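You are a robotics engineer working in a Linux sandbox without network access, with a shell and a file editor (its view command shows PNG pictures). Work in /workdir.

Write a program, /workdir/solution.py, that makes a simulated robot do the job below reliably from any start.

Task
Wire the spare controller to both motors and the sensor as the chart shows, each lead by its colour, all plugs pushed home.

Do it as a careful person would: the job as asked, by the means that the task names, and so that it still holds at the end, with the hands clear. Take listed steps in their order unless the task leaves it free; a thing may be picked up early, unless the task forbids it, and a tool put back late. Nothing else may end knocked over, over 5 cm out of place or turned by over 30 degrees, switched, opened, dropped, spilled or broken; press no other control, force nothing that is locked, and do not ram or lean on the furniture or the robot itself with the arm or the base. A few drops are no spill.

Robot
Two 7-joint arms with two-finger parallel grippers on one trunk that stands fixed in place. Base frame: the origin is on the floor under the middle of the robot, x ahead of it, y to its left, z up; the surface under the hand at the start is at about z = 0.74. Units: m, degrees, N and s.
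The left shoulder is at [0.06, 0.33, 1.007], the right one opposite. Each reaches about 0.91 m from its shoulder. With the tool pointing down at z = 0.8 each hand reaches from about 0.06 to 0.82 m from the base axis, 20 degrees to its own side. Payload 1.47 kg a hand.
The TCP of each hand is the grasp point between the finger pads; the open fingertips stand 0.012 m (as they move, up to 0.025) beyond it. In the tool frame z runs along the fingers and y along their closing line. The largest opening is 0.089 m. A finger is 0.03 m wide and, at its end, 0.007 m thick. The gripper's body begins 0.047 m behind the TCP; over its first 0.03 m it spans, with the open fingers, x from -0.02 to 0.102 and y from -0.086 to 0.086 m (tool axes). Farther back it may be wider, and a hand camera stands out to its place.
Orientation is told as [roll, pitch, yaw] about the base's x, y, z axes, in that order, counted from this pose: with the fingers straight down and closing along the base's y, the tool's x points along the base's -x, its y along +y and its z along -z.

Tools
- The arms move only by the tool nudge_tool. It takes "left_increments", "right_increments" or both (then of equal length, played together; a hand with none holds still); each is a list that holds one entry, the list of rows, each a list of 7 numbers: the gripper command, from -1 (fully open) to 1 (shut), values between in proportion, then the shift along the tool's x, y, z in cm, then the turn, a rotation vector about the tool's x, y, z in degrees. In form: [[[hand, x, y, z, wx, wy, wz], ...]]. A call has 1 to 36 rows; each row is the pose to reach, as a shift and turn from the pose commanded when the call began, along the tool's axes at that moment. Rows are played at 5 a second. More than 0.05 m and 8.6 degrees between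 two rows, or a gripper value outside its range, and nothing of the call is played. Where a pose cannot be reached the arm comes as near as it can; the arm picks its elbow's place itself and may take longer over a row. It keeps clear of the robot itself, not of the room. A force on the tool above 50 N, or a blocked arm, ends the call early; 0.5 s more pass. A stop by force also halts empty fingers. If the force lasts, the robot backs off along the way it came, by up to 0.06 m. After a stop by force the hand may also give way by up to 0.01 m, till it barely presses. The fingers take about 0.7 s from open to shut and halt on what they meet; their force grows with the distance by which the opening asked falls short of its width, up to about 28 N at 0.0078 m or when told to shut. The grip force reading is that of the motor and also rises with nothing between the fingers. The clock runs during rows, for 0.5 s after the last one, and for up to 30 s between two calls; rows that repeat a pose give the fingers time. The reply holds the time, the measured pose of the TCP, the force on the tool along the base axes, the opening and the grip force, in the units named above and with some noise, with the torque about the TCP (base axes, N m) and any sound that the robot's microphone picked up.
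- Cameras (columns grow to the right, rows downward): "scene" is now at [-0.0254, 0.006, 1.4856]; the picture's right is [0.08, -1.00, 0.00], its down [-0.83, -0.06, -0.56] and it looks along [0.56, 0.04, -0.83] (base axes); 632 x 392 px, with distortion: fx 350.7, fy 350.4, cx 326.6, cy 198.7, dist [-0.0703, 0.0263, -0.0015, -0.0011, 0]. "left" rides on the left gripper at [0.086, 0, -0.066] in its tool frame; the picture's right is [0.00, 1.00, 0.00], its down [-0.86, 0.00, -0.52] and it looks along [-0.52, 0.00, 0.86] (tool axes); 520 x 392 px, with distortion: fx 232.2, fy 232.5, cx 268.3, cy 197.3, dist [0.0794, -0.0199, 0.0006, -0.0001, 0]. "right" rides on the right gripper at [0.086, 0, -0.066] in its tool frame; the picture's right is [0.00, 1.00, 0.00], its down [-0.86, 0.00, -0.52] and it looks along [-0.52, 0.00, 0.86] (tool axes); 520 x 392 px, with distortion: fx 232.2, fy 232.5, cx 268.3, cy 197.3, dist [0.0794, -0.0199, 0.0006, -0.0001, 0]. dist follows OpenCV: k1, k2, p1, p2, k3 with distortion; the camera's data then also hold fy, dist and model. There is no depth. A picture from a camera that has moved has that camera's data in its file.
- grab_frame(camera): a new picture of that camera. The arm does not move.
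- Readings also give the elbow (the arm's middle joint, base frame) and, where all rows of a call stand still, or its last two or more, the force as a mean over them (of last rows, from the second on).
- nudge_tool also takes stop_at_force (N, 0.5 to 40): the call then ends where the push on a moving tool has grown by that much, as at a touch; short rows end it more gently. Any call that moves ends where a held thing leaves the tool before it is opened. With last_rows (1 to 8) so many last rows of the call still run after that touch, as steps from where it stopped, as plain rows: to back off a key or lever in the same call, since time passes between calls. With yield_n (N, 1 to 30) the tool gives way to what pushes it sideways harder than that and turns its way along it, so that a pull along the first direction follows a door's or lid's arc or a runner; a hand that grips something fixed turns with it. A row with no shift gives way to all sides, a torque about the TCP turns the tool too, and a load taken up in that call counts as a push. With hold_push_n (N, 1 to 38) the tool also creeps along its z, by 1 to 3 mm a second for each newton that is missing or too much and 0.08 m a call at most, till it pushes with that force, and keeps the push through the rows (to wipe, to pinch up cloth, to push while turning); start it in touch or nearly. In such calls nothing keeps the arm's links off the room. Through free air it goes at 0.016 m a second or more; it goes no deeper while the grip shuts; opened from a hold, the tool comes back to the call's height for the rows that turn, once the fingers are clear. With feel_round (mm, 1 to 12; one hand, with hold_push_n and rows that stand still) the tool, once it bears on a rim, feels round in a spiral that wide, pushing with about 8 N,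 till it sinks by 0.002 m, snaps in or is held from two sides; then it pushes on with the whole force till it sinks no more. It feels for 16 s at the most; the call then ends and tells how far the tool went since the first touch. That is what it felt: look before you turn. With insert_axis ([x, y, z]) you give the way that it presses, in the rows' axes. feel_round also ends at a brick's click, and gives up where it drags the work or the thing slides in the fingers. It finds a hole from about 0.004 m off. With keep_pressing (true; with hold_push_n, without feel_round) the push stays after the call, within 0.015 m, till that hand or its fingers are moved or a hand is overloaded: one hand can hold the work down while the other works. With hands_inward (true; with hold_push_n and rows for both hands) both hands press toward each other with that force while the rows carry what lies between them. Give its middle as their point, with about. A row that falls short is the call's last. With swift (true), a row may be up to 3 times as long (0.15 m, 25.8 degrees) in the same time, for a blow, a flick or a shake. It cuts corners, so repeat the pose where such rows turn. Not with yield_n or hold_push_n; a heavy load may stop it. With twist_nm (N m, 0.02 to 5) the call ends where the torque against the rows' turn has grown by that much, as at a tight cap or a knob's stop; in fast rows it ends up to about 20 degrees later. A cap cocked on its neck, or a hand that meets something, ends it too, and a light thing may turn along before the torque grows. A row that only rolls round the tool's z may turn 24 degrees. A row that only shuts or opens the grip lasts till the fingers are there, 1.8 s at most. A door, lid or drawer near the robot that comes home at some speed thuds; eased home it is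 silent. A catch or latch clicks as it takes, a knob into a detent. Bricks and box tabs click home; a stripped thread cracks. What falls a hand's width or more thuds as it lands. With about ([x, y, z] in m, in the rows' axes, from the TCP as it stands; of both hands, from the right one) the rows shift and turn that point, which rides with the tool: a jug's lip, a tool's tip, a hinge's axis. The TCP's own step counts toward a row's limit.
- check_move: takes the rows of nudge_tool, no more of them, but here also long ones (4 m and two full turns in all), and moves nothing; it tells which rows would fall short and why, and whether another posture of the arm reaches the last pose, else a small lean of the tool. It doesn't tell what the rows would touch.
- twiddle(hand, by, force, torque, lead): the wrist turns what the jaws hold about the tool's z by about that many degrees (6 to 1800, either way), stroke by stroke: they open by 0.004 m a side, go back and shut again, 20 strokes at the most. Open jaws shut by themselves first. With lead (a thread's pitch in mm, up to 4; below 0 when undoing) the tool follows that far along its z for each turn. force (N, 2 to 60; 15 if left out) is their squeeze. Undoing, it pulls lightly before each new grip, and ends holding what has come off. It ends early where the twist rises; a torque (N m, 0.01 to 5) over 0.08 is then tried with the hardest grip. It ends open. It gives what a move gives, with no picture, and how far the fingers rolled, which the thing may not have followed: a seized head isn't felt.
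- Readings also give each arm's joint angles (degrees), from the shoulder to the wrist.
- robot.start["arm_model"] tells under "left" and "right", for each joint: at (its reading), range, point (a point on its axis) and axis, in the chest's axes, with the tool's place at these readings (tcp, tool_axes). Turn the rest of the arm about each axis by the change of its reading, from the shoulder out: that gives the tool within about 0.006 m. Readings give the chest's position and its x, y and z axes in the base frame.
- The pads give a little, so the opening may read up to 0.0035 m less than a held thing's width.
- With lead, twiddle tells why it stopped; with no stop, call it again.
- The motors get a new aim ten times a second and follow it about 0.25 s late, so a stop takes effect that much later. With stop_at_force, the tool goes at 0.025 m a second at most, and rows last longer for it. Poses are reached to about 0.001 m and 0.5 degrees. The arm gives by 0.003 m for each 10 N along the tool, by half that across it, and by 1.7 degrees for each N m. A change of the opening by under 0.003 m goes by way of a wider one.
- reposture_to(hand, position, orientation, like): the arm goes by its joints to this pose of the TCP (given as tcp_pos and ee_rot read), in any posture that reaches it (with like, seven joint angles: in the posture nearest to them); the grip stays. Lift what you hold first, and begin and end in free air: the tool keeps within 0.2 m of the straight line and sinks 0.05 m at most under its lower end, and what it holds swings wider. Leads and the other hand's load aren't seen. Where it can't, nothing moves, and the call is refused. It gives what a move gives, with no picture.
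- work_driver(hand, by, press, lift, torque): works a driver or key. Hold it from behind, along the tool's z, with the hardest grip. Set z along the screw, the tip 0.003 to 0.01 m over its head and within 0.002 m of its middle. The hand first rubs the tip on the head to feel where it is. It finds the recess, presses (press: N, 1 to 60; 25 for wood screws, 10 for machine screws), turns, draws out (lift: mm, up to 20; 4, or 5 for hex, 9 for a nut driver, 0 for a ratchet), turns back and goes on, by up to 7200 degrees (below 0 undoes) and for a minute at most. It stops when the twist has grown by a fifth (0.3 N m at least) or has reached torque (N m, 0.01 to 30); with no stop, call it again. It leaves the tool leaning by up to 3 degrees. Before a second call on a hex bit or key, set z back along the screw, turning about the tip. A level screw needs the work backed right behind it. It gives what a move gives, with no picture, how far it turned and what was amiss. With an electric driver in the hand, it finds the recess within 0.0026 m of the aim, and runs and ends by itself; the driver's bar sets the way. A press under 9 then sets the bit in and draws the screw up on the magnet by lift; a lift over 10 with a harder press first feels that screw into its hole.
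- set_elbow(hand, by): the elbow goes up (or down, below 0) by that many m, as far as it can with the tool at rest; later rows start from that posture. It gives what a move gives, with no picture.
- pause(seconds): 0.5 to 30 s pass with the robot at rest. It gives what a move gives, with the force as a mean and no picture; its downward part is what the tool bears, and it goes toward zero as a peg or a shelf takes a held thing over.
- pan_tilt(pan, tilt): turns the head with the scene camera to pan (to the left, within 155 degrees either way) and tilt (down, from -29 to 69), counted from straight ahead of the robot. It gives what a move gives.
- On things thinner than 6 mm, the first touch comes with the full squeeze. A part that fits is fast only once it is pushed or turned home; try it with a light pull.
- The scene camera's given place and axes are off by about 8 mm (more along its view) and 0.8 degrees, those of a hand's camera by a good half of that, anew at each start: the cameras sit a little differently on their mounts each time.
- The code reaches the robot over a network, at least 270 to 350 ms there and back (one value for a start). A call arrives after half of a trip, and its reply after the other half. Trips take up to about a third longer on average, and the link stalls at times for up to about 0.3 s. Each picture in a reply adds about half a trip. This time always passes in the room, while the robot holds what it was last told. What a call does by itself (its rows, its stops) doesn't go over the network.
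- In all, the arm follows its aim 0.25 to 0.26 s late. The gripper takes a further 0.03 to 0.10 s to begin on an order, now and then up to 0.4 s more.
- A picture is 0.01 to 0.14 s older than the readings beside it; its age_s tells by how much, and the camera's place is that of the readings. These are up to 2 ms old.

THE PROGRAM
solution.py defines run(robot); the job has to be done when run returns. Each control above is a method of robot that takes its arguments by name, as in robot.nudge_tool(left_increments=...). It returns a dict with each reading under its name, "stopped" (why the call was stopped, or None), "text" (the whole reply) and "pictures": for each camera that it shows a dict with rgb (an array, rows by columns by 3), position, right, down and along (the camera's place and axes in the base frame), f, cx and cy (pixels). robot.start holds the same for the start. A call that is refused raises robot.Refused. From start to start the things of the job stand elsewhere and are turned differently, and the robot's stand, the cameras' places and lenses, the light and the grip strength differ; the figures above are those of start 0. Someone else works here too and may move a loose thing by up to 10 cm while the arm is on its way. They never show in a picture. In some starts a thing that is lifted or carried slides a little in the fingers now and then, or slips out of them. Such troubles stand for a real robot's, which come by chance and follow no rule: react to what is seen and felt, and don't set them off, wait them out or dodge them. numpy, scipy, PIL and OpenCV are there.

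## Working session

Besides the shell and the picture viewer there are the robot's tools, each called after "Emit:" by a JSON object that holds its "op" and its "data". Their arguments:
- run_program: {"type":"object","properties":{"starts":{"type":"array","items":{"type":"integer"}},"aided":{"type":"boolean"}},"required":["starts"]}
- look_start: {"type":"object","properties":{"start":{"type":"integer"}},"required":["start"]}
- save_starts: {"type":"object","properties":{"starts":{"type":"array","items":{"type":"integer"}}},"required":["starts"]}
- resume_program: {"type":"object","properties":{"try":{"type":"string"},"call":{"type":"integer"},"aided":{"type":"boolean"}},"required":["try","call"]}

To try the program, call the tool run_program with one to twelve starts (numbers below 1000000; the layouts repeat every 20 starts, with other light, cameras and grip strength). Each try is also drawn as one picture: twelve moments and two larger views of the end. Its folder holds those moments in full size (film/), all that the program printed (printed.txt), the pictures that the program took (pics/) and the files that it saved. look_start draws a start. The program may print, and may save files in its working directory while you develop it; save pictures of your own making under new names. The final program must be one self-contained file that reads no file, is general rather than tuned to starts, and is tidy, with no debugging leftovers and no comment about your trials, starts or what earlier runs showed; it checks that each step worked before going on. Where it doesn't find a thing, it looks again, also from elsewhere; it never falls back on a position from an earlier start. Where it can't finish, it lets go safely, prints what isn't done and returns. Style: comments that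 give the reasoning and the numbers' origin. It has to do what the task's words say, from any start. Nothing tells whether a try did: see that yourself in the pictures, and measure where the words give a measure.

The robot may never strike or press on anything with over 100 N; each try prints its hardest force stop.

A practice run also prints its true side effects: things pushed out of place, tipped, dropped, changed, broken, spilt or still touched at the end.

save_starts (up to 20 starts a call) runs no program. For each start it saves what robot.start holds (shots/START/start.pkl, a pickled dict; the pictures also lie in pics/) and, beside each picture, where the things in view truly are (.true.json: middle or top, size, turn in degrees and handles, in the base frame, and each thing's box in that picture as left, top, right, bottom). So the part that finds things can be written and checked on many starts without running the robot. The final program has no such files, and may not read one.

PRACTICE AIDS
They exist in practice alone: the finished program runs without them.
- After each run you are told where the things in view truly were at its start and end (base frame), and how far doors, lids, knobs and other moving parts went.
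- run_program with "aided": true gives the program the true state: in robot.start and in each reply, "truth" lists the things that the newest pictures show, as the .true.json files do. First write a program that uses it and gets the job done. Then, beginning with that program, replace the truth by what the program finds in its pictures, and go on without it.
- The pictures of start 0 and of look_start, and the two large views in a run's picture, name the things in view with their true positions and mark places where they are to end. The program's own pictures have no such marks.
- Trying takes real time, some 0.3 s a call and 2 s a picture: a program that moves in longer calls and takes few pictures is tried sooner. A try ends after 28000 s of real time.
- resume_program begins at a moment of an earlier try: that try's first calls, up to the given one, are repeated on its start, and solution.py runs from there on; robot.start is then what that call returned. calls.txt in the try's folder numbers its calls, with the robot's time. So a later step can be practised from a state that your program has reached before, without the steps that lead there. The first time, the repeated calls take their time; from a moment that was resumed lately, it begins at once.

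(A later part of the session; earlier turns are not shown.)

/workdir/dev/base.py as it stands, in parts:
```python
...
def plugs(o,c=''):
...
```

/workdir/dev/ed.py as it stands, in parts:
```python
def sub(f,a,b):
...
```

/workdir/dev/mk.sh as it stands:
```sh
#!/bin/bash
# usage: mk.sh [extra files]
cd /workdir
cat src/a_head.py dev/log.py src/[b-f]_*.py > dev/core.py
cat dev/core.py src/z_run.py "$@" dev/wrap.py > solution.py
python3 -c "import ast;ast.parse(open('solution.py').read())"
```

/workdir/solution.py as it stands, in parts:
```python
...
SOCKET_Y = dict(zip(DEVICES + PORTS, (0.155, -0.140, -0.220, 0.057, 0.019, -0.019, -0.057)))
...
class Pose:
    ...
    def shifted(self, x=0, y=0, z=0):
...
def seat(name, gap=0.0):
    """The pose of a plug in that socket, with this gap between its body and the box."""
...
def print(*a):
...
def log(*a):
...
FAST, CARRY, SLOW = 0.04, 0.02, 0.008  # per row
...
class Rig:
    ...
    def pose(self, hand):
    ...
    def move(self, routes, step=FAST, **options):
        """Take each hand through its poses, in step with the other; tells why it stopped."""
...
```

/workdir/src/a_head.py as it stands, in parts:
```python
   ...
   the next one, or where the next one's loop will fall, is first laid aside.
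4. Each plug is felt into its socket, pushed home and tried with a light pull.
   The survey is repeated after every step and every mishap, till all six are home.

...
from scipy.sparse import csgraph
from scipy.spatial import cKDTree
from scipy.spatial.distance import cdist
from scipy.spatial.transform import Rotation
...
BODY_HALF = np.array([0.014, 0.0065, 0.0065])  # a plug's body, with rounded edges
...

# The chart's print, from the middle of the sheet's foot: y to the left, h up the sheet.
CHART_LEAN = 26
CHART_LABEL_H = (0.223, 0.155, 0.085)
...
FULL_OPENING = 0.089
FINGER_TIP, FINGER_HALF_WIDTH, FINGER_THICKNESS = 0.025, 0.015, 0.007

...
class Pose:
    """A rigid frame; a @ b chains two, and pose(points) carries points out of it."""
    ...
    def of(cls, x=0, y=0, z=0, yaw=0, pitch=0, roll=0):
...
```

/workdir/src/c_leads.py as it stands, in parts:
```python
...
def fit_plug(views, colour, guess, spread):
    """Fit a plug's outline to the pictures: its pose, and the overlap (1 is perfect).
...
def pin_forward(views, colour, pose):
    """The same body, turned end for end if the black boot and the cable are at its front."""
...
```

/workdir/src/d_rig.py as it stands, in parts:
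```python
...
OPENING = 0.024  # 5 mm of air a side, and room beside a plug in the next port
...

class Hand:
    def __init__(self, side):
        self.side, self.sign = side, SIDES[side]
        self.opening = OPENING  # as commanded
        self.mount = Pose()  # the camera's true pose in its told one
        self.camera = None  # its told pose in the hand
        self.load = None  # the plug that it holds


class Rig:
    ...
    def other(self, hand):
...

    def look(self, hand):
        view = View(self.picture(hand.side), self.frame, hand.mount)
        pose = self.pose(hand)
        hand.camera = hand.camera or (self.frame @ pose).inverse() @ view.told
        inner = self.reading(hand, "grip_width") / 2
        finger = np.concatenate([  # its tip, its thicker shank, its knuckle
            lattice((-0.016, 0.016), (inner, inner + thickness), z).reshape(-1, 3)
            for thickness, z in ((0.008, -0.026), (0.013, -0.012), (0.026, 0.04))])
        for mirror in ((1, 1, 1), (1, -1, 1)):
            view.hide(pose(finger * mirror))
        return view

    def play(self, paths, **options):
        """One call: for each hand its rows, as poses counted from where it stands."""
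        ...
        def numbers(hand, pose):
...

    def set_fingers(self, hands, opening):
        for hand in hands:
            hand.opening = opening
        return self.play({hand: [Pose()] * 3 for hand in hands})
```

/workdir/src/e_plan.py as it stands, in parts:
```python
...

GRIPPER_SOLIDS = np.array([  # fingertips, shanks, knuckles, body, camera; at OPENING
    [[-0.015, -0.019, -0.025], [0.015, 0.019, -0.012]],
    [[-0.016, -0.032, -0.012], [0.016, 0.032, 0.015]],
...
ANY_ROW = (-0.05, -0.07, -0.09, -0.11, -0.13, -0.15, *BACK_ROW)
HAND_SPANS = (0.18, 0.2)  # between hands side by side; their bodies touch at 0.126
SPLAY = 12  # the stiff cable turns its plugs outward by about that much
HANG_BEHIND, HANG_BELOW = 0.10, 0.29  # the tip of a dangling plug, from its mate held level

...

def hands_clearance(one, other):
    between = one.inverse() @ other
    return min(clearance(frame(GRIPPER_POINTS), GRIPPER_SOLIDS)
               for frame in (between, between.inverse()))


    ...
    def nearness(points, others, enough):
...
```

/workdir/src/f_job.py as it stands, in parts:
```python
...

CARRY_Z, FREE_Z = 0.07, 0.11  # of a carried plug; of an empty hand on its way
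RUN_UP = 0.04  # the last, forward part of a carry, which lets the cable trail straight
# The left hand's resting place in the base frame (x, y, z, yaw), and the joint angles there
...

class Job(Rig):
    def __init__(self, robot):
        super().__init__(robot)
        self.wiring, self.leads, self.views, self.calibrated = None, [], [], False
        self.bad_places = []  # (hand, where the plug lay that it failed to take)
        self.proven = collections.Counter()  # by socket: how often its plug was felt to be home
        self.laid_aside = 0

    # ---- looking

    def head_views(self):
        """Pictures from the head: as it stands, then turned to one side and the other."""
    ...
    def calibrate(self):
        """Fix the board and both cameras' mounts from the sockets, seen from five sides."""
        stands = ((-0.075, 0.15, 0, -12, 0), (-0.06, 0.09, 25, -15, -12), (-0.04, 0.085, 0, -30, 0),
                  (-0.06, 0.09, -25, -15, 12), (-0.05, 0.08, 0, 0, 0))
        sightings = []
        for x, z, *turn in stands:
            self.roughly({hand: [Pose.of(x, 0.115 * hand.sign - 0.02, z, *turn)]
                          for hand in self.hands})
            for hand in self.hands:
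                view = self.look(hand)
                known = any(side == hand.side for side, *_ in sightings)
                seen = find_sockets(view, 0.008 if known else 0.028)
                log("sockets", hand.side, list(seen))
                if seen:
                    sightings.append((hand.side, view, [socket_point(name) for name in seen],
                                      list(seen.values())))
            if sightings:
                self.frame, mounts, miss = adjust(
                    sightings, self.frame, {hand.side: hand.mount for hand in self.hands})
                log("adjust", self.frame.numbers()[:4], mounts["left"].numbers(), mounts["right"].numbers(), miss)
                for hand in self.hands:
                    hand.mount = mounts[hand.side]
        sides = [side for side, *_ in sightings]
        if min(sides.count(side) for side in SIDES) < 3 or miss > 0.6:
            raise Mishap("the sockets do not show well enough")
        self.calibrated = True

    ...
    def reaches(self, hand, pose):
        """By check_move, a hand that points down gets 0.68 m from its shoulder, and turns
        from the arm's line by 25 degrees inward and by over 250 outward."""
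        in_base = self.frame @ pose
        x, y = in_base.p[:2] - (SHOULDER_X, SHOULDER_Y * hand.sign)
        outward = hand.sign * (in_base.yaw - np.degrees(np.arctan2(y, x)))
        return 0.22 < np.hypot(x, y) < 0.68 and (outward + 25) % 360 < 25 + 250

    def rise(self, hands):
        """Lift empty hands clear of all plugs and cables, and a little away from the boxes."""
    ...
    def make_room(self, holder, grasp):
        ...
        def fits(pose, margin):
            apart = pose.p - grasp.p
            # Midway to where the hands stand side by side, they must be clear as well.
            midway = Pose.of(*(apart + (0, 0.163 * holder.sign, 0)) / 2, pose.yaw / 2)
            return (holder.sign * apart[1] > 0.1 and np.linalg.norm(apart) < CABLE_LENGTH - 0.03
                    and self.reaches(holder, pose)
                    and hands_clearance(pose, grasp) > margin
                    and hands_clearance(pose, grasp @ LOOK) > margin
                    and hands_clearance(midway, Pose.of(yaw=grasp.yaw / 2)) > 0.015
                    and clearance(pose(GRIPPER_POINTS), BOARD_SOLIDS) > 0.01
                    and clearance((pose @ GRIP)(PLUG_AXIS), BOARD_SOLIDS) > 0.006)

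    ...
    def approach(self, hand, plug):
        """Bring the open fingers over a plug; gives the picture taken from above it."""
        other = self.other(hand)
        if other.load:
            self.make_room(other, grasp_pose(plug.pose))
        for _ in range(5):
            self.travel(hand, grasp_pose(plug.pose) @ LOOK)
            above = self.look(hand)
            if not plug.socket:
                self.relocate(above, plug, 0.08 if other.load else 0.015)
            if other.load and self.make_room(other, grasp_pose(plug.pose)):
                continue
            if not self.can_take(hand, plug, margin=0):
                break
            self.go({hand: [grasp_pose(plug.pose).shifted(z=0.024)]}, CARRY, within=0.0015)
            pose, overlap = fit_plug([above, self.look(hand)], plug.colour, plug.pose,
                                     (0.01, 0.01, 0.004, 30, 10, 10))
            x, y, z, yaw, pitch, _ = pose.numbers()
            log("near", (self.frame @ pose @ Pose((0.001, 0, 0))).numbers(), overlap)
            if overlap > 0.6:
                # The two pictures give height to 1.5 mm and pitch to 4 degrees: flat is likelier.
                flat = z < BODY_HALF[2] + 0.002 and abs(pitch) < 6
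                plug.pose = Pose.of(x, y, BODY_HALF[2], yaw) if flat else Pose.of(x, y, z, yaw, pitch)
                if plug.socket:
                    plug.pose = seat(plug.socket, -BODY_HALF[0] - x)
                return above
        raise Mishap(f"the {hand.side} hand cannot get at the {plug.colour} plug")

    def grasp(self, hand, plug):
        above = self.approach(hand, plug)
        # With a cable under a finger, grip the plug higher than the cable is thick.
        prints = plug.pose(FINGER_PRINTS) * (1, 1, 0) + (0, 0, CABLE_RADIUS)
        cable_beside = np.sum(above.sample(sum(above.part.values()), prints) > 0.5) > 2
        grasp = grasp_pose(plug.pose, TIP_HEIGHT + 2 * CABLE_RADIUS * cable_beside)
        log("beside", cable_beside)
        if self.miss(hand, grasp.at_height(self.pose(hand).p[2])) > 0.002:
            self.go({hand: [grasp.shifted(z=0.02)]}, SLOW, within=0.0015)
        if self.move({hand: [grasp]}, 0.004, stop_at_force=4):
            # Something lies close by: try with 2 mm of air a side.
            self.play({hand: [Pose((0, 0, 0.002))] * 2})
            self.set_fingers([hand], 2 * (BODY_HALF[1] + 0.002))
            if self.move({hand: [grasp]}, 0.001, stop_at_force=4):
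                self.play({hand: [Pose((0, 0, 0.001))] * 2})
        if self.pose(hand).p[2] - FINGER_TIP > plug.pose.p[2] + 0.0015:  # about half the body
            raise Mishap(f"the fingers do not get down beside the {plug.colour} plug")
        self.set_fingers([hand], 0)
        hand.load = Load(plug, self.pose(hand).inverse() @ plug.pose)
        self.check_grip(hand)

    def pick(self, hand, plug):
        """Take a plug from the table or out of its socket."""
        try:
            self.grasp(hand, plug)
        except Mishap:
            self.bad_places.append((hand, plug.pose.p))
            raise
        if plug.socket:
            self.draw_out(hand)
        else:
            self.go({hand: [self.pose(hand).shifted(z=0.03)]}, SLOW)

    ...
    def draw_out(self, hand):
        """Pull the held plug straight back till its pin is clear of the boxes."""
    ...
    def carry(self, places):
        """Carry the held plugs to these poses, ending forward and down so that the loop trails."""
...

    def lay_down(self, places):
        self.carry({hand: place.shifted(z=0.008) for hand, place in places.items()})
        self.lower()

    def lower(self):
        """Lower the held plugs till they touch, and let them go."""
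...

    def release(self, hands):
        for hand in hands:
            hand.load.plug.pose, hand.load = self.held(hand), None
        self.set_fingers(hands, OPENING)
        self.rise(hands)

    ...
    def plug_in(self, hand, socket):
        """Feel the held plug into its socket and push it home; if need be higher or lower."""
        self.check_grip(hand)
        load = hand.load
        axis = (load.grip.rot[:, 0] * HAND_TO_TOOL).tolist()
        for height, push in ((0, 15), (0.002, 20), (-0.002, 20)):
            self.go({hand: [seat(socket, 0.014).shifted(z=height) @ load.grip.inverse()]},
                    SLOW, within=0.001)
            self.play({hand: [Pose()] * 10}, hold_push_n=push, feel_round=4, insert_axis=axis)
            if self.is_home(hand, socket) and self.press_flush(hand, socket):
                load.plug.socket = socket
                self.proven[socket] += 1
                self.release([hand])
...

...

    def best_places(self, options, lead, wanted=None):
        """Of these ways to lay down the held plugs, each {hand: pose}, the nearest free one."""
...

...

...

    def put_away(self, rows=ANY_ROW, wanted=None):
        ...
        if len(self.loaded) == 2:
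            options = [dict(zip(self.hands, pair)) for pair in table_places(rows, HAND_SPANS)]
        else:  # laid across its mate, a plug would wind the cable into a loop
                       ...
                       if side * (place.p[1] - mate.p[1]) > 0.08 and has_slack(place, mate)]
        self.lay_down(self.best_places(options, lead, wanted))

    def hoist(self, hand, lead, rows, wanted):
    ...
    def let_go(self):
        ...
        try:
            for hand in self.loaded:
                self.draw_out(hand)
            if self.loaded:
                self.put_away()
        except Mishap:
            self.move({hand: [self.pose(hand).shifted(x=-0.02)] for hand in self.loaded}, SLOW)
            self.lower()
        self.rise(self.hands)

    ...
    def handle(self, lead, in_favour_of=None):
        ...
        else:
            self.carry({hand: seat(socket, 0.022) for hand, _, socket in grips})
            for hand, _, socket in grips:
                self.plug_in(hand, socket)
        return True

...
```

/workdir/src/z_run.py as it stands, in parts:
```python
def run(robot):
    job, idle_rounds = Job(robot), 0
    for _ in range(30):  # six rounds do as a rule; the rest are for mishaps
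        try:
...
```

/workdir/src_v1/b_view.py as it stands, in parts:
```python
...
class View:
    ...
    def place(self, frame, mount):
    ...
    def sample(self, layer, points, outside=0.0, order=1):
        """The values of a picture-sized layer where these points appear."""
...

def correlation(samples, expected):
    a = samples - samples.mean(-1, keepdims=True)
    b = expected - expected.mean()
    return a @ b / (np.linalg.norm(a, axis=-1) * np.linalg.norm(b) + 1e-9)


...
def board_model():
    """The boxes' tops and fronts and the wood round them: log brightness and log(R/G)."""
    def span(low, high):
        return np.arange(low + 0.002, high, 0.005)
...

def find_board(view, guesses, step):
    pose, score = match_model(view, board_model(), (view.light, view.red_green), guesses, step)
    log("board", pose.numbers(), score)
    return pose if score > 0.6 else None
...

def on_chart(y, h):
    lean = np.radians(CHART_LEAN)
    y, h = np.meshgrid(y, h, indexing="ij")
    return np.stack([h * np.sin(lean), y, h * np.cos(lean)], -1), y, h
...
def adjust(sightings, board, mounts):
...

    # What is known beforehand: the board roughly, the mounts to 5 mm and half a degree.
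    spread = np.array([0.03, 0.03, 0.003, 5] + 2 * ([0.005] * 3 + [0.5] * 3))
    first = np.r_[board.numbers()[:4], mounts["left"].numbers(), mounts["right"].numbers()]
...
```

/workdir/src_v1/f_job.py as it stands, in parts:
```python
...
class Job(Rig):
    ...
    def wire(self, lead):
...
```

```bash
cd /workdir && python3 - <<'E'
import sys; sys.path.insert(0,'dev')
from ed import *
F='src/f_job.py'
sub(F,'''        except Mishap:
            self.move({hand: [self.pose(hand).shifted(x=-0.02)] for hand in self.loaded}, SLOW)
            self.lower()
        self.rise(self.hands)
''','''        if self.loaded:
            self.move({hand: [self.pose(hand).shifted(x=-0.02)] for hand in self.loaded}, SLOW)
            self.lower()
        self.rise(self.hands)
''')
sub(F,'''        try:
            for hand in self.loaded:
                self.draw_out(hand)
''','''        with contextlib.suppress(Mishap, self.robot.Refused):
            for hand in self.loaded:
                self.draw_out(hand)
''')
sub(F,'''            self.carry({hand: seat(socket, 0.022) for hand, _, socket in grips})
            for hand, _, socket in grips:
                self.plug_in(hand, socket)
''','''            self.wire({hand: socket for hand, _, socket in grips})
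''')
sub(F,'''    def best_places(self,''','''    def wire(self, sockets):
        """Plug in the held plugs in turn; if there is room for one hand only, the other waits."""
        places = {hand: seat(socket, 0.022) for hand, socket in sockets.items()}
        *first, last = sockets
        span = np.ptp([SOCKET_Y[socket] for socket in sockets.values()])
        aside = max(0, LEAST_SPAN - span) if first else 0
        self.carry({**places, last: places[last].shifted(y=last.sign * aside)})
        for hand, socket in sockets.items():
            if hand is last and aside:
                self.carry({hand: places[hand]})
            self.plug_in(hand, socket)

    def best_places(self,''')
sub(F,'(0, 0.163 * holder.sign, 0)','(0, LEAST_SPAN * holder.sign, 0)')
sub('src/e_plan.py','''HAND_SPANS = (0.18, 0.2)  # between hands side by side; their bodies touch at 0.126
SPLAY = 12  # the stiff cable turns its plugs outward by about that much
''','''LEAST_SPAN = 0.16  # between hands side by side; their bodies touch at 0.126
SPLAY = 12  # the stiff cable turns its plugs outward by about that much
SPLAYED_SPANS = (0.18, 0.2)  # wider, because the splay brings the hands' cameras together
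''')
sub(F,'HAND_SPANS','SPLAYED_SPANS'); sub('dev/plan.py','HAND_SPANS','SPLAYED_SPANS')
E
cat > dev/final.sh <<'E'
#!/bin/bash
# the finished program: the sources without their log lines
cd /workdir
cat src/[a-f]_*.py src/z_run.py | grep -vE '^\s*log\(' > solution.py
python3 - <<'P'
import ast,re,collections
s=open('solution.py').read(); t=ast.parse(s)
for i,l in enumerate(s.split('\n'),1):
    if len(l)>100: print('LONG',i,l)
w=collections.Counter(re.findall(r'[A-Za-z_]\w*',s))
names={n.name for n in ast.walk(t) if isinstance(n,(ast.FunctionDef,ast.ClassDef))}|{n.id for n in ast.walk(t) if isinstance(n,ast.Name)}|{a.asname or a.name for n in ast.walk(t) if isinstance(n,(ast.Import,ast.ImportFrom)) for a in n.names}
print('once:',sorted(n for n in names if w[n]==1)); print(s.count('\n'),'lines')
print('no doc:',[n.name for n in ast.walk(t) if isinstance(n,(ast.FunctionDef,ast.ClassDef)) and not ast.get_docstring(n) and n.end_lineno-n.lineno>2 and not n.name.startswith('__')])
P
E
bash dev/final.sh; python3 -m pyflakes solution.py 2>&1 | head; python3 -m pycodestyle --max-line-length=100 solution.py 2>&1 | head
cat > /tmp/fake.py <<'E'

def read_chart(view):
    return {'yellow': ('WINCH', 'port 1'), 'red': ('port 3', 'CATCH'), 'blue': ('port 4', 'SENSOR')}
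E
bash dev/mk.sh /tmp/fake.py
```

```text
LONG 857     cost = 8 * nearness(prints, plugs, 0.025) + 4 * nearness(prints, [o.cable for o in others], 0.014)
LONG 928                 self.frame = self.frame @ Pose.of(*np.mean([board.numbers() for board in boards], 0))
LONG 980         return np.max([view.sample(view.wood * view.unhidden, points) for view in self.views], 0).mean() > 0.7
LONG 1062         fits = [fit_plug([view], plug.colour, pin_forward([view], plug.colour, guess), (0.01, 0.01, 0.001, 30, 2, 2)) for guess in guesses]
LONG 1089                 plug.pose = Pose.of(x, y, BODY_HALF[2], yaw) if flat else Pose.of(x, y, z, yaw, pitch)
once: ['Exception', 'FINGER_THICKNESS', '__call__', '__matmul__', 'cKDTree', 'classmethod', 'enumerate', 'filter', 'map', 'super', 'tuple']
1407 lines
no doc: ['correlation', 'on_chart', 'Hand', 'hands_clearance', 'Job', 'run', 'project', 'scores', 'misses', 'cover', 'tail', 'look', 'set_fingers', 'grasp', 'release', 'numbers', 'fits', 'cost']
python3.13: No module named pyflakes
python3.13: No module named pycodestyle
```

Emit:
{"op": "run_program", "data": {"starts": [22], "aided": true}}

```text
start 22: the program ran to its end; ended at 442 s after 238 calls; force stops 0; side effects: none; picture: runs/020_start22/film.png
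truly, at the start (base frame, m): yellow lead middle [0.367, -0.159, 0.743]; yellow plug middle [0.453, -0.1, 0.746], turned -90.0 degrees; yellow plug middle [0.453, -0.22, 0.746], turned -90.0 degrees; red lead middle [0.412, 0.19, 0.743]; red plug middle [0.508, 0.232, 0.746], turned -101.0 degrees; red plug middle [0.485, 0.114, 0.746], turned -101.0 degrees; blue lead middle [0.388, 0.022, 0.743]; blue plug middle [0.486, 0.061, 0.746], turned -103.0 degrees; blue plug middle [0.459, -0.056, 0.746], turned -103.0 degrees; blue thumb nut middle [0.567, 0.435, 0.747], turned -90.0 degrees
truly, at the end (base frame, m): yellow lead middle [0.461, 0.136, 0.767]; yellow plug middle [0.548, 0.185, 0.778], turned -90.0 degrees; yellow plug middle [0.548, 0.087, 0.779], turned -90.0 degrees; red lead middle [0.462, -0.049, 0.77]; red plug middle [0.548, 0.011, 0.779], turned -90.0 degrees; red plug middle [0.548, -0.11, 0.779], turned -90.0 degrees; blue lead middle [0.467, -0.108, 0.769]; blue plug middle [0.548, -0.027, 0.779], turned -90.0 degrees; blue plug middle [0.548, -0.19, 0.779], turned -90.0 degrees; ballast block middle [0.562, 0.5, 0.755], turned -93.0 degrees; blue thumb nut middle [0.567, 0.435, 0.747], turned -90.0 degrees; ballast block middle [0.562, 0.565, 0.755], turned -86.0 degrees; counterweight disc middle [0.652, 0.431, 0.744], turned -90.0 degrees; counterweight disc middle [0.652, 0.503, 0.744], turned -90.0 degrees; counterweight disc middle [0.652, 0.575, 0.744], turned -90.0 degrees; contest ball middle [0.747, 0.475, 0.77], turned 90.0 degrees
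All six plugs are home.
real time 397
```

```bash
cd /workdir && python3 - <<'E'
import sys; sys.path.insert(0,'dev')
from ed import *
A,B,C,D,E_,F,Z=('src/'+n for n in 'a_head.py b_view.py c_leads.py d_rig.py e_plan.py f_job.py z_run.py'.split())
sub(A,'from scipy.spatial import cKDTree\n','')
sub(A,'FINGER_TIP, FINGER_HALF_WIDTH, FINGER_THICKNESS = 0.025, 0.015, 0.007','FINGER_TIP, FINGER_HALF_WIDTH = 0.025, 0.015  # nearly shut, the tips stand farthest out')
sub(A,'''4. Each plug is felt into its socket, pushed home and tried with a light pull.
''','''4. Each plug is felt into its socket, tried with a light pull and pressed flush.
''')
sub(A,'''# The chart's print, from the middle of the sheet's foot: y to the left, h up the sheet.
''','''# The chart's print, measured in head-camera pictures from the middle of the sheet's foot:
# y to the left, h up the sheet.  Which line runs where is read anew each time.
''')
sub(B,'''def correlation(samples, expected):
''','''def correlation(samples, expected):
    """Normalised, so that neither brightness nor contrast matters."""
''')
sub(B,'''def on_chart(y, h):
''','''def on_chart(y, h):
    """A grid on the leaning sheet: its points in the chart's frame, and their y and h."""
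''')
sub(B,'''def find_board(view, guesses, step):
''','''def find_board(view, guesses, step):
    """The board's pose, or None if nothing matches it well."""
''')
sub(B,'''    """The boxes' tops and fronts and the wood round them: log brightness and log(R/G)."""
''','''    """The boxes' tops and fronts and the wood round them, as they show in pictures.

    Each patch has its log brightness over the wood's, and its log(R/G).
    """
''')
sub(B,'''    # What is known beforehand: the board roughly, the mounts to 5 mm and half a degree.
''','''    # Known beforehand: the board roughly, the mounts to 5 mm and half a degree.  A socket
    # is found to about 0.3 pixels.
''')
sub(D,'''class Hand:
''','''class Hand:
    """What is known about one gripper and its camera."""

''')
sub(D,'''    def look(self, hand):
''','''    def look(self, hand):
        """A new view from that hand, with its own fingers masked out."""
''')
sub(D,'''    def set_fingers(self, hands, opening):
        for hand in hands:
            hand.opening = opening
        return self.play(''','''    def set_fingers(self, hands, opening):
        for hand in hands:
            hand.opening = opening
        self.play(''')
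sub(E_,'''GRIPPER_SOLIDS = np.array([  # fingertips, shanks, knuckles, body, camera; at OPENING
''','''# From the robot's description and its pictures of itself, with the fingers at OPENING.
GRIPPER_SOLIDS = np.array([  # fingertips, shanks, knuckles, body, camera
''')
sub(E_,'''def hands_clearance(one, other):
''','''def hands_clearance(one, other):
    """The gap between two grippers at these poses."""
''')
sub(E_,'''    cost = 8 * nearness(prints, plugs, 0.025) + 4 * nearness(prints, [o.cable for o in others], 0.014)
''','''    cables = [other.cable for other in others]
    cost = 8 * nearness(prints, plugs, 0.025) + 4 * nearness(prints, cables, 0.014)
''')
sub(F,'''CARRY_Z, FREE_Z = 0.07, 0.11  # of a carried plug; of an empty hand on its way
''','''CARRY_Z = 0.07  # of a carried plug: well above the seated plugs and their loops
FREE_Z = 0.11  # of an empty hand on its way: its fingertips pass above the boxes
''')
sub(F,'''class Job(Rig):
''','''class Job(Rig):
    """The steps of the job.  Each one checks its outcome and raises Mishap if that is wrong."""

''')
sub(F,'''                self.frame = self.frame @ Pose.of(*np.mean([board.numbers() for board in boards], 0))
''','''                self.frame @= Pose.of(*np.mean([board.numbers() for board in boards], 0))
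''')
sub(F,'''        return np.max([view.sample(view.wood * view.unhidden, points) for view in self.views], 0).mean() > 0.7
''','''        wood = np.max([view.sample(view.wood * view.unhidden, points) for view in self.views], 0)
        return wood.mean() > 0.7  # a lead may cover the rest
''')
sub(F,'''        fits = [fit_plug([view], plug.colour, pin_forward([view], plug.colour, guess), (0.01, 0.01, 0.001, 30, 2, 2)) for guess in guesses]
''','''        flat = (0.01, 0.01, 0.001, 30, 2, 2)  # one picture cannot tell the height
        fits = [fit_plug([view], plug.colour, pin_forward([view], plug.colour, guess), flat)
                for guess in guesses]
''')
sub(F,'''                flat = z < BODY_HALF[2] + 0.002 and abs(pitch) < 6
                plug.pose = Pose.of(x, y, BODY_HALF[2], yaw) if flat else Pose.of(x, y, z, yaw, pitch)
                if plug.socket:
                    plug.pose = seat(plug.socket, -BODY_HALF[0] - x)
''','''                if z < BODY_HALF[2] + 0.002 and abs(pitch) < 6:
                    z, pitch = BODY_HALF[2], 0
                plug.pose = (seat(plug.socket, -BODY_HALF[0] - x) if plug.socket
                             else Pose.of(x, y, z, yaw, pitch))
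''')
sub(F,'''    def grasp(self, hand, plug):
''','''    def grasp(self, hand, plug):
        """Feel down beside a plug and shut the fingers on its body."""
''')
sub(F,'''    def release(self, hands):
''','''    def release(self, hands):
        """Open these hands and lift them off their plugs."""
''')
sub(F,'''    def lay_down(self, places):
        self.carry({hand: place.shifted(z=0.008) for hand, place in places.items()})
        self.lower()

''','')
sub(F,'''        self.lay_down(self.best_places(options, lead, wanted))
''','''        best = self.best_places(options, lead, wanted)
        self.carry({hand: place.shifted(z=0.008) for hand, place in best.items()})
        self.lower()
''')
sub(F,'''        stands = ((-0.075,''','''        # x, z, yaw, pitch, roll: only turning a hand tells its camera's error from the board's.
        stands = ((-0.075,''')
sub(F,'''        for height, push in ((0, 15),''','''        # The contact takes about 9 N.  At a gap of 14 mm, the pin's tip is 4 mm from the box.
        for height, push in ((0, 15),''')
sub(F,'''        """By check_move, a hand that points down gets 0.68 m from its shoulder, and turns
        from the arm's line by 25 degrees inward and by over 250 outward."""
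''','''        """Whether the arm takes this pose with ease.

        By check_move, a hand that points down works 0.22 to 0.68 m from its shoulder, and
        turns from the arm's line by 25 degrees inward and by over 250 outward.
        """
''')
sub(Z,'''def run(robot):
''','''def run(robot):
    """Look, take one step and look again, till a survey shows all six plugs home."""
''')
E
bash dev/final.sh; grep -nE "log\(|start|trial|debug|open\(" solution.py; bash dev/mk.sh; python3 dev/plan.py | cut -c1-20,50-200 | head -3; bash dev/final.sh >/dev/null; cp solution.py final_v1.py
```

```text
once: ['Exception', '__call__', '__matmul__', 'classmethod', 'enumerate', 'filter', 'map', 'super', 'tuple']
1432 lines
no doc: ['project', 'scores', 'misses', 'cover', 'tail', 'set_fingers', 'numbers', 'fits', 'cost']
138:        red, green, blue = np.moveaxis(np.log(self.rgb + 6), -1, 0)
139:        self.light = np.log(self.rgb.mean(-1) + 6)
242:    Each patch has its log brightness over the wood's, and its log(R/G).
573:    start, end = cdist(view.project([one.boot, other.boot]), view.project(points)).argmin(1)
574:    before = csgraph.dijkstra(graph, False, start, return_predecessors=True)[1]
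576:    while path[-1] != start:
655:        self.robot, self.reply, self.frame = robot, robot.start, Pose()
0 [0.56 0.03] [] b(03]]) R Y B
1 [0.46 0.03] [] B y0.15]]) R Y
2 [0.56 0.03] [] b(007]]) R Y B
```

Emit:
{"op": "run_program", "data": {"starts": [100,102,104,105,106,110,113,115,116,117,118,119]}}

```text
start 100: the program ran to its end; ended at 372 s after 199 calls; force stops 0; side effects: none; picture: runs/021_start100/film.png
truly, at the start (base frame, m): yellow lead middle [0.378, -0.189, 0.743]; yellow plug middle [0.456, -0.118, 0.746], turned -82.0 degrees; yellow plug middle [0.472, -0.237, 0.746], turned -82.0 degrees; red lead middle [0.399, 0.129, 0.743]; red plug middle [0.455, 0.217, 0.746], turned -67.0 degrees; red plug middle [0.502, 0.107, 0.746], turned -67.0 degrees; blue lead middle [0.381, 0.0, 0.743]; blue plug middle [0.463, 0.066, 0.746], turned -86.0 degrees; blue plug middle [0.472, -0.053, 0.746], turned -86.0 degrees; blue thumb nut middle [0.567, 0.435, 0.747], turned -90.0 degrees
truly, at the end (base frame, m): yellow lead middle [0.468, 0.098, 0.771]; yellow plug middle [0.548, 0.185, 0.779], turned -90.0 degrees; yellow plug middle [0.548, 0.011, 0.779], turned -90.0 degrees; red lead middle [0.473, -0.011, 0.77]; red plug middle [0.548, 0.087, 0.779], turned -90.0 degrees; red plug middle [0.548, -0.11, 0.778], turned -90.0 degrees; blue lead middle [0.467, -0.108, 0.771]; blue plug middle [0.548, -0.027, 0.779], turned -90.0 degrees; blue plug middle [0.548, -0.19, 0.779], turned -90.0 degrees; ballast block middle [0.562, 0.5, 0.755], turned -93.0 degrees; blue thumb nut middle [0.567, 0.435, 0.747], turned -90.0 degrees; ballast block middle [0.562, 0.565, 0.755], turned -86.0 degrees; counterweight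 disc middle [0.652, 0.431, 0.744], turned -90.0 degrees; counterweight disc middle [0.652, 0.503, 0.744], turned -90.0 degrees; counterweight disc middle [0.652, 0.575, 0.744], turned -90.0 degrees; contest ball middle [0.747, 0.475, 0.77], turned 90.0 degrees
All six plugs are home.

start 102: the program ran to its end; ended at 397 s after 200 calls; force stops 0; side effects: none; picture: runs/021_start102/film.png
truly, at the start (base frame, m): yellow lead middle [0.367, -0.159, 0.743]; yellow plug middle [0.453, -0.1, 0.746], turned -90.0 degrees; yellow plug middle [0.453, -0.22, 0.746], turned -90.0 degrees; red lead middle [0.412, 0.19, 0.743]; red plug middle [0.508, 0.232, 0.746], turned -101.0 degrees; red plug middle [0.485, 0.114, 0.746], turned -101.0 degrees; blue lead middle [0.388, 0.022, 0.743]; blue plug middle [0.486, 0.061, 0.746], turned -103.0 degrees; blue plug middle [0.459, -0.056, 0.746], turned -103.0 degrees; wiring chart middle [0.821, -0.055, 0.873], turned -81.0 degrees
truly, at the end (base frame, m): yellow lead middle [0.468, 0.098, 0.771]; yellow plug middle [0.548, 0.185, 0.779], turned -90.0 degrees; yellow plug middle [0.548, 0.011, 0.779], turned -90.0 degrees; red lead middle [0.473, -0.011, 0.769]; red plug middle [0.548, 0.087, 0.779], turned -90.0 degrees; red plug middle [0.548, -0.11, 0.778], turned -91.0 degrees; blue lead middle [0.467, -0.108, 0.77]; blue plug middle [0.548, -0.027, 0.778], turned -90.0 degrees; blue plug middle [0.548, -0.19, 0.779], turned -90.0 degrees; ballast block middle [0.562, 0.5, 0.755], turned -93.0 degrees; blue thumb nut middle [0.567, 0.435, 0.747], turned -90.0 degrees; ballast block middle [0.562, 0.565, 0.755], turned -86.0 degrees; counterweight disc middle [0.652, 0.431, 0.744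], turned -90.0 degrees; counterweight disc middle [0.652, 0.503, 0.744], turned -90.0 degrees; counterweight disc middle [0.652, 0.575, 0.744], turned -90.0 degrees; contest ball middle [0.747, 0.475, 0.77], turned 90.0 degrees
All six plugs are home.

start 104: the program ran to its end; ended at 487 s after 251 calls; force stops 0; side effects: none; picture: runs/021_start104/film.png
truly, at the start (base frame, m): yellow lead middle [0.334, -0.125, 0.743]; yellow plug middle [0.43, -0.081, 0.746], turned -100.0 degrees; yellow plug middle [0.409, -0.199, 0.746], turned -100.0 degrees; red lead middle [0.361, 0.093, 0.744]; red plug middle [0.417, 0.179, 0.746], turned -70.0 degrees; red plug middle [0.465, 0.074, 0.746], turned -66.0 degrees; blue lead middle [0.374, 0.069, 0.743]; blue plug middle [0.459, 0.131, 0.746], turned -89.0 degrees; blue plug middle [0.462, 0.011, 0.746], turned -88.0 degrees
truly, at the end (base frame, m): yellow lead middle [0.418, 0.148, 0.769]; yellow plug middle [0.498, 0.235, 0.778], turned -90.0 degrees; yellow plug middle [0.498, 0.061, 0.779], turned -90.0 degrees; red lead middle [0.423, 0.041, 0.767]; red plug middle [0.498, 0.137, 0.779], turned -90.0 degrees; red plug middle [0.498, -0.059, 0.778], turned -92.0 degrees; blue lead middle [0.417, -0.058, 0.767]; blue plug middle [0.498, 0.023, 0.778], turned -90.0 degrees; blue plug middle [0.498, -0.14, 0.778], turned -90.0 degrees; blue thumb nut middle [0.517, 0.485, 0.747], turned -90.0 degrees; ballast block middle [0.512, 0.55, 0.755], turned -93.0 degrees; counterweight disc middle [0.602, 0.481, 0.744], turned -90.0 degrees; ballast block middle [0.512, 0.615, 0.755], turned -86.0 degrees; counterweight disc middle [0.602, 0.553, 0.744], turned -90.0 degrees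; contest ball middle [0.697, 0.525, 0.77], turned 90.0 degrees; counterweight disc middle [0.602, 0.625, 0.744], turned -90.0 degrees
All six plugs are home.

start 105: the program ran to its end; ended at 398 s after 205 calls; force stops 0; side effects: none; picture: runs/021_start105/film.png
truly, at the start (base frame, m): yellow lead middle [0.408, -0.221, 0.743]; yellow plug middle [0.452, -0.126, 0.746], turned -59.0 degrees; yellow plug middle [0.513, -0.229, 0.746], turned -59.0 degrees; red lead middle [0.343, 0.134, 0.743]; red plug middle [0.425, 0.2, 0.746], turned -86.0 degrees; red plug middle [0.433, 0.08, 0.746], turned -86.0 degrees; blue lead middle [0.325, 0.094, 0.744]; blue plug middle [0.426, 0.125, 0.746], turned -108.0 degrees; blue plug middle [0.389, 0.01, 0.746], turned -108.0 degrees
truly, at the end (base frame, m): yellow lead middle [0.418, 0.148, 0.77]; yellow plug middle [0.498, 0.235, 0.778], turned -90.0 degrees; yellow plug middle [0.498, 0.061, 0.779], turned -90.0 degrees; red lead middle [0.423, 0.039, 0.769]; red plug middle [0.498, 0.137, 0.778], turned -90.0 degrees; red plug middle [0.498, -0.06, 0.779], turned -91.0 degrees; blue lead middle [0.417, -0.058, 0.77]; blue plug middle [0.498, 0.023, 0.779], turned -90.0 degrees; blue plug middle [0.498, -0.14, 0.778], turned -90.0 degrees; blue thumb nut middle [0.517, 0.485, 0.747], turned -90.0 degrees; ballast block middle [0.512, 0.55, 0.755], turned -93.0 degrees; ballast block middle [0.512, 0.615, 0.755], turned -86.0 degrees; counterweight disc middle [0.602, 0.481, 0.744], turned -90.0 degrees; counterweight disc middle [0.602, 0.553, 0.744], turned -90.0 degrees; contest ball middle [0.697, 0.525, 0.77], turned 90.0 degrees; counterweight disc middle [0.602, 0.625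, 0.744], turned -90.0 degrees
All six plugs are home.

start 106: the program ran to its end; ended at 389 s after 207 calls; force stops 0; side effects: none; picture: runs/021_start106/film.png
truly, at the start (base frame, m): yellow lead middle [0.344, -0.189, 0.743]; yellow plug middle [0.447, -0.169, 0.746], turned -114.0 degrees; yellow plug middle [0.398, -0.279, 0.746], turned -114.0 degrees; red lead middle [0.355, 0.082, 0.743]; red plug middle [0.407, 0.174, 0.746], turned -64.0 degrees; red plug middle [0.46, 0.066, 0.746], turned -64.0 degrees; blue lead middle [0.329, -0.056, 0.743]; blue plug middle [0.424, -0.01, 0.746], turned -99.0 degrees; blue plug middle [0.405, -0.129, 0.746], turned -99.0 degrees; wiring chart middle [0.751, -0.157, 0.873], turned -104.0 degrees
truly, at the end (base frame, m): yellow lead middle [0.418, 0.048, 0.772]; yellow plug middle [0.498, 0.135, 0.779], turned -90.0 degrees; yellow plug middle [0.498, -0.039, 0.779], turned -90.0 degrees; red lead middle [0.423, -0.061, 0.771]; red plug middle [0.498, 0.037, 0.779], turned -90.0 degrees; red plug middle [0.498, -0.16, 0.778], turned -90.0 degrees; blue lead middle [0.417, -0.158, 0.768]; blue plug middle [0.498, -0.077, 0.779], turned -90.0 degrees; blue plug middle [0.498, -0.24, 0.778], turned -90.0 degrees; ballast block middle [0.512, 0.45, 0.755], turned -93.0 degrees; ballast block middle [0.512, 0.515, 0.755], turned -86.0 degrees; blue thumb nut middle [0.517, 0.385, 0.747], turned -90.0 degrees; counterweight disc middle [0.602, 0.453, 0.744], turned -90.0 degrees; counterweight disc middle [0.602, 0.381, 0.744], turned -90.0 degrees; counterweight disc middle [0.602, 0.525, 0.744], turned -90.0 degrees; contest ball middle [0.697, 0.425, 0.77], turned 90.0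 degrees
All six plugs are home.

start 110: the program ran to its end; ended at 439 s after 233 calls; force stops 0; side effects: none; picture: runs/021_start110/film.png
truly, at the start (base frame, m): yellow lead middle [0.277, -0.169, 0.743]; yellow plug middle [0.364, -0.11, 0.746], turned -90.0 degrees; yellow plug middle [0.364, -0.23, 0.746], turned -90.0 degrees; red lead middle [0.281, 0.19, 0.743]; red plug middle [0.385, 0.204, 0.746], turned -117.0 degrees; red plug middle [0.331, 0.097, 0.746], turned -117.0 degrees; blue lead middle [0.298, -0.02, 0.743]; blue plug middle [0.379, 0.046, 0.746], turned -85.0 degrees; blue plug middle [0.389, -0.073, 0.746], turned -85.0 degrees; wiring chart middle [0.727, -0.047, 0.873], turned -79.0 degrees
truly, at the end (base frame, m): yellow lead middle [0.368, 0.098, 0.77]; yellow plug middle [0.448, 0.185, 0.779], turned -90.0 degrees; yellow plug middle [0.448, 0.011, 0.778], turned -90.0 degrees; red lead middle [0.373, -0.011, 0.768]; red plug middle [0.448, 0.087, 0.778], turned -89.0 degrees; red plug middle [0.448, -0.11, 0.778], turned -91.0 degrees; blue lead middle [0.367, -0.108, 0.768]; blue plug middle [0.448, -0.027, 0.778], turned -90.0 degrees; blue plug middle [0.448, -0.19, 0.778], turned -90.0 degrees; ballast block middle [0.462, 0.5, 0.755], turned -93.0 degrees; blue thumb nut middle [0.467, 0.435, 0.747], turned -90.0 degrees; ballast block middle [0.462, 0.565, 0.755], turned -86.0 degrees; counterweight disc middle [0.552, 0.431, 0.744], turned -90.0 degrees; counterweight disc middle [0.552, 0.503, 0.744], turned -90.0 degrees; contest ball middle [0.647, 0.475, 0.77], turned 90.0 degrees; counterweight disc middle [0.552, 0.575, 0.744], turned -90.0 degrees
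All six plugs are home.

start 113: the program ran to its end; ended at 441 s after 232 calls; force stops 0; side effects: none; picture: runs/021_start113/film.png
truly, at the start (base frame, m): yellow lead middle [0.328, -0.113, 0.744]; yellow plug middle [0.425, -0.073, 0.747], turned -104.0 degrees; yellow plug middle [0.4, -0.19, 0.746], turned -102.0 degrees; red lead middle [0.387, -0.054, 0.744]; red plug middle [0.424, 0.043, 0.747], turned -57.0 degrees; red plug middle [0.494, -0.056, 0.746], turned -56.0 degrees; blue lead middle [0.392, 0.051, 0.743]; blue plug middle [0.481, 0.107, 0.746], turned -92.0 degrees; blue plug middle [0.477, -0.013, 0.746], turned -92.0 degrees
truly, at the end (base frame, m): yellow lead middle [0.468, 0.048, 0.771]; yellow plug middle [0.548, 0.135, 0.778], turned -89.0 degrees; yellow plug middle [0.548, -0.039, 0.779], turned -90.0 degrees; red lead middle [0.473, -0.061, 0.77]; red plug middle [0.548, 0.037, 0.778], turned -89.0 degrees; red plug middle [0.548, -0.16, 0.778], turned -90.0 degrees; blue lead middle [0.467, -0.159, 0.767]; blue plug middle [0.548, -0.077, 0.779], turned -89.0 degrees; blue plug middle [0.548, -0.24, 0.779], turned -90.0 degrees; ballast block middle [0.562, 0.45, 0.755], turned -93.0 degrees; ballast block middle [0.562, 0.515, 0.755], turned -86.0 degrees; blue thumb nut middle [0.567, 0.385, 0.747], turned -90.0 degrees; counterweight disc middle [0.652, 0.453, 0.744], turned -90.0 degrees; counterweight disc middle [0.652, 0.381, 0.744], turned -90.0 degrees; counterweight disc middle [0.652, 0.525, 0.744], turned -90.0 degrees; contest ball middle [0.747, 0.425, 0.77], turned 90.0 degrees
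All six plugs are home.

start 115: the program ran to its end; ended at 438 s after 226 calls; force stops 0; side effects: none; picture: runs/021_start115/film.png
truly, at the start (base frame, m): yellow lead middle [0.328, -0.159, 0.744]; yellow plug middle [0.376, -0.065, 0.747], turned -62.0 degrees; yellow plug middle [0.432, -0.171, 0.746], turned -62.0 degrees; red lead middle [0.38, 0.161, 0.743]; red plug middle [0.47, 0.215, 0.746], turned -94.0 degrees; red plug middle [0.462, 0.095, 0.746], turned -94.0 degrees; blue lead middle [0.346, -0.041, 0.743]; blue plug middle [0.44, 0.006, 0.746], turned -98.0 degrees; blue plug middle [0.423, -0.112, 0.746], turned -98.0 degrees; blue thumb nut middle [0.517, 0.385, 0.747], turned -90.0 degrees; wiring chart middle [0.778, 0.009, 0.873], turned -81.0 degrees; counterweight disc middle [0.602, 0.381, 0.744], turned -90.0 degrees; ballast block middle [0.512, 0.45, 0.755], turned -93.0 degrees
truly, at the end (base frame, m): yellow lead middle [0.418, 0.048, 0.772]; yellow plug middle [0.498, 0.135, 0.779], turned -90.0 degrees; yellow plug middle [0.498, -0.039, 0.779], turned -90.0 degrees; red lead middle [0.423, -0.061, 0.77]; red plug middle [0.498, 0.037, 0.778], turned -90.0 degrees; red plug middle [0.498, -0.16, 0.779], turned -91.0 degrees; blue lead middle [0.418, -0.158, 0.766]; blue plug middle [0.498, -0.077, 0.778], turned -90.0 degrees; blue plug middle [0.498, -0.24, 0.778], turned -90.0 degrees; ballast block middle [0.512, 0.45, 0.755], turned -93.0 degrees; ballast block middle [0.512, 0.515, 0.755], turned -86.0 degrees; blue thumb nut middle [0.517, 0.385, 0.747], turned -90.0 degrees; counterweight disc middle [0.602, 0.453, 0.744], turned -90.0 degrees; counterweight disc middle [0.602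, 0.381, 0.744], turned -90.0 degrees; counterweight disc middle [0.602, 0.525, 0.744], turned -90.0 degrees; contest ball middle [0.697, 0.425, 0.77], turned 90.0 degrees
All six plugs are home.

start 116: the program ran to its end; ended at 487 s after 263 calls; force stops 0; side effects: none; picture: runs/021_start116/film.png
truly, at the start (base frame, m): yellow lead middle [0.282, -0.115, 0.743]; yellow plug middle [0.367, -0.052, 0.746], turned -88.0 degrees; yellow plug middle [0.371, -0.172, 0.746], turned -88.0 degrees; red lead middle [0.281, 0.127, 0.743]; red plug middle [0.375, 0.175, 0.746], turned -97.0 degrees; red plug middle [0.36, 0.056, 0.747], turned -97.0 degrees; blue lead middle [0.363, 0.097, 0.743]; blue plug middle [0.463, 0.13, 0.746], turned -106.0 degrees; blue plug middle [0.429, 0.015, 0.746], turned -106.0 degrees; wiring chart middle [0.768, 0.073, 0.873], turned -80.0 degrees; blue thumb nut middle [0.517, 0.485, 0.747], turned -90.0 degrees
truly, at the end (base frame, m): yellow lead middle [0.418, 0.148, 0.771]; yellow plug middle [0.498, 0.235, 0.779], turned -90.0 degrees; yellow plug middle [0.498, 0.061, 0.779], turned -90.0 degrees; red lead middle [0.423, 0.039, 0.77]; red plug middle [0.498, 0.137, 0.779], turned -90.0 degrees; red plug middle [0.498, -0.059, 0.779], turned -91.0 degrees; blue lead middle [0.417, -0.058, 0.771]; blue plug middle [0.498, 0.023, 0.779], turned -90.0 degrees; blue plug middle [0.498, -0.14, 0.779], turned -90.0 degrees; blue thumb nut middle [0.517, 0.485, 0.747], turned -90.0 degrees; ballast block middle [0.512, 0.55, 0.755], turned -93.0 degrees; ballast block middle [0.512, 0.615, 0.755], turned -86.0 degrees; counterweight disc middle [0.602, 0.481, 0.744], turned -90.0 degrees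; counterweight disc middle [0.602, 0.553, 0.744], turned -90.0 degrees; contest ball middle [0.697, 0.525, 0.77], turned 90.0 degrees; counterweight disc middle [0.602, 0.625, 0.744], turned -90.0 degrees
All six plugs are home.

start 117: the program ran to its end; ended at 380 s after 198 calls; force stops 0; side effects: none; picture: runs/021_start117/film.png
truly, at the start (base frame, m): yellow lead middle [0.309, -0.197, 0.743]; yellow plug middle [0.397, -0.139, 0.746], turned -92.0 degrees; yellow plug middle [0.394, -0.259, 0.746], turned -91.0 degrees; red lead middle [0.281, 0.228, 0.743]; red plug middle [0.385, 0.242, 0.746], turned -117.0 degrees; red plug middle [0.33, 0.135, 0.746], turned -117.0 degrees; blue lead middle [0.297, -0.031, 0.743]; blue plug middle [0.345, 0.062, 0.746], turned -62.0 degrees; blue plug middle [0.401, -0.044, 0.746], turned -62.0 degrees; wiring chart middle [0.74, 0.021, 0.873], turned -74.0 degrees; blue thumb nut middle [0.467, 0.435, 0.747], turned -90.0 degrees; counterweight disc middle [0.552, 0.431, 0.744], turned -90.0 degrees
truly, at the end (base frame, m): yellow lead middle [0.368, 0.098, 0.77]; yellow plug middle [0.448, 0.185, 0.778], turned -90.0 degrees; yellow plug middle [0.448, 0.011, 0.779], turned -90.0 degrees; red lead middle [0.372, -0.003, 0.77]; red plug middle [0.448, 0.087, 0.779], turned -90.0 degrees; red plug middle [0.447, -0.109, 0.779], turned -92.0 degrees; blue lead middle [0.367, -0.108, 0.771]; blue plug middle [0.448, -0.027, 0.779], turned -90.0 degrees; blue plug middle [0.448, -0.19, 0.779], turned -90.0 degrees; ballast block middle [0.462, 0.5, 0.755], turned -93.0 degrees; blue thumb nut middle [0.467, 0.435, 0.747], turned -90.0 degrees; ballast block middle [0.462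, 0.565, 0.755], turned -86.0 degrees; counterweight disc middle [0.552, 0.431, 0.744], turned -90.0 degrees; counterweight disc middle [0.552, 0.503, 0.744], turned -90.0 degrees; contest ball middle [0.647, 0.475, 0.77], turned 90.0 degrees; counterweight disc middle [0.552, 0.575, 0.744], turned -90.0 degrees
All six plugs are home.

start 118: the program ran to its end; ended at 385 s after 213 calls; force stops 0; side effects: none; picture: runs/021_start118/film.png
truly, at the start (base frame, m): yellow lead middle [0.321, -0.234, 0.743]; yellow plug middle [0.382, -0.148, 0.746], turned -70.0 degrees; yellow plug middle [0.423, -0.26, 0.746], turned -70.0 degrees; red lead middle [0.34, 0.16, 0.743]; red plug middle [0.435, 0.205, 0.746], turned -100.0 degrees; red plug middle [0.415, 0.086, 0.746], turned -100.0 degrees; blue lead middle [0.334, -0.063, 0.743]; blue plug middle [0.391, 0.025, 0.746], turned -68.0 degrees; blue plug middle [0.437, -0.087, 0.746], turned -68.0 degrees; wiring chart middle [0.76, -0.073, 0.873], turned -94.0 degrees; blue thumb nut middle [0.517, 0.385, 0.747], turned -90.0 degrees; counterweight disc middle [0.602, 0.381, 0.744], turned -90.0 degrees
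truly, at the end (base frame, m): yellow lead middle [0.418, 0.048, 0.771]; yellow plug middle [0.498, 0.135, 0.779], turned -90.0 degrees; yellow plug middle [0.498, -0.039, 0.779], turned -90.0 degrees; red lead middle [0.423, -0.061, 0.769]; red plug middle [0.498, 0.037, 0.778], turned -89.0 degrees; red plug middle [0.498, -0.16, 0.778], turned -91.0 degrees; blue lead middle [0.417, -0.158, 0.77]; blue plug middle [0.498, -0.077, 0.779], turned -90.0 degrees; blue plug middle [0.498, -0.24, 0.779], turned -90.0 degrees; ballast block middle [0.512, 0.45, 0.755], turned -93.0 degrees; ballast block middle [0.512, 0.515, 0.755], turned -86.0 degrees; blue thumb nut middle [0.517, 0.385, 0.747], turned -90.0 degrees; counterweight disc middle [0.602, 0.453, 0.744], turned -90.0 degrees; counterweight disc middle [0.602, 0.381, 0.744], turned -90.0 degrees; counterweight disc middle [0.602, 0.525, 0.744], turned -90.0 degrees; contest ball middle [0.697, 0.425, 0.77], turned 90.0 degrees
All six plugs are home.

start 119: the program ran to its end; ended at 394 s after 197 calls; force stops 0; side effects: none; picture: runs/021_start119/film.png
truly, at the start (base frame, m): yellow lead middle [0.414, -0.194, 0.743]; yellow plug middle [0.494, -0.125, 0.746], turned -84.0 degrees; yellow plug middle [0.506, -0.245, 0.746], turned -84.0 degrees; red lead middle [0.347, 0.177, 0.743]; red plug middle [0.451, 0.197, 0.746], turned -114.0 degrees; red plug middle [0.402, 0.087, 0.746], turned -114.0 degrees; blue lead middle [0.406, -0.021, 0.743]; blue plug middle [0.489, 0.044, 0.746], turned -87.0 degrees; blue plug middle [0.496, -0.076, 0.746], turned -87.0 degrees
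truly, at the end (base frame, m): yellow lead middle [0.468, 0.098, 0.77]; yellow plug middle [0.548, 0.185, 0.778], turned -90.0 degrees; yellow plug middle [0.548, 0.011, 0.779], turned -90.0 degrees; red lead middle [0.472, -0.007, 0.767]; red plug middle [0.548, 0.087, 0.779], turned -89.0 degrees; red plug middle [0.548, -0.109, 0.778], turned -93.0 degrees; blue lead middle [0.467, -0.108, 0.769]; blue plug middle [0.548, -0.027, 0.778], turned -90.0 degrees; blue plug middle [0.548, -0.19, 0.779], turned -90.0 degrees; ballast block middle [0.562, 0.5, 0.755], turned -93.0 degrees; blue thumb nut middle [0.567, 0.435, 0.747], turned -90.0 degrees; ballast block middle [0.562, 0.565, 0.755], turned -86.0 degrees; counterweight disc middle [0.652, 0.431, 0.744], turned -90.0 degrees; counterweight disc middle [0.652, 0.503, 0.744], turned -90.0 degrees; counterweight disc middle [0.652, 0.575, 0.744], turned -90.0 degrees; contest ball middle [0.747, 0.475, 0.77], turned 90.0 degrees
All six plugs are home.
```

```bash
cd /workdir && ls runs/021_start117 runs/021_start117/film; ls runs/021_start117/pics | tail -6; grep -c . runs/021_start117/calls.txt; sed -n '88,100p' runs/021_start117/calls.txt | cut -c1-220; python3 - <<'E'
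import cv2,glob,numpy as np
ims=[]
for s in (117,110):
    f=sorted(glob.glob(f'/workdir/runs/021_start{s}/pics/*right.png'))[-1]; im=cv2.imread(f)[::-1,::-1]; ims.append(im)
cv2.imwrite('/tmp/m.png',np.hstack([cv2.resize(i[130:290,130:350],None,fx=3,fy=3,interpolation=cv2.INTER_CUBIC) for i in ims]))
E
```

```text
runs/021_start117:
calls.txt
film
film.png
pics
printed.txt
solution.py

runs/021_start117/film:
00_0s.png
01_17s.png
02_46s.png
03_64s.png
04_92s.png
05_112s.png
06_143s.png
07_173s.png
08_225s.png
09_267s.png
10_332s.png
11_380s.png
217_right.json
217_right.png
232_left.json
232_left.png
233_right.json
233_right.png
198
88 168.7 s nudge_tool
89 170.4 s nudge_tool
90 171.7 s nudge_tool
91 173.3 s nudge_tool
92 175.7 s nudge_tool
93 177.3 s nudge_tool
94 179.0 s nudge_tool
95 183.3 s nudge_tool
96 184.7 s reposture_to
97 187.6 s reposture_to
98 190.6 s nudge_tool
99 191.0 s grab_frame
100 191.5 s grab_frame
```

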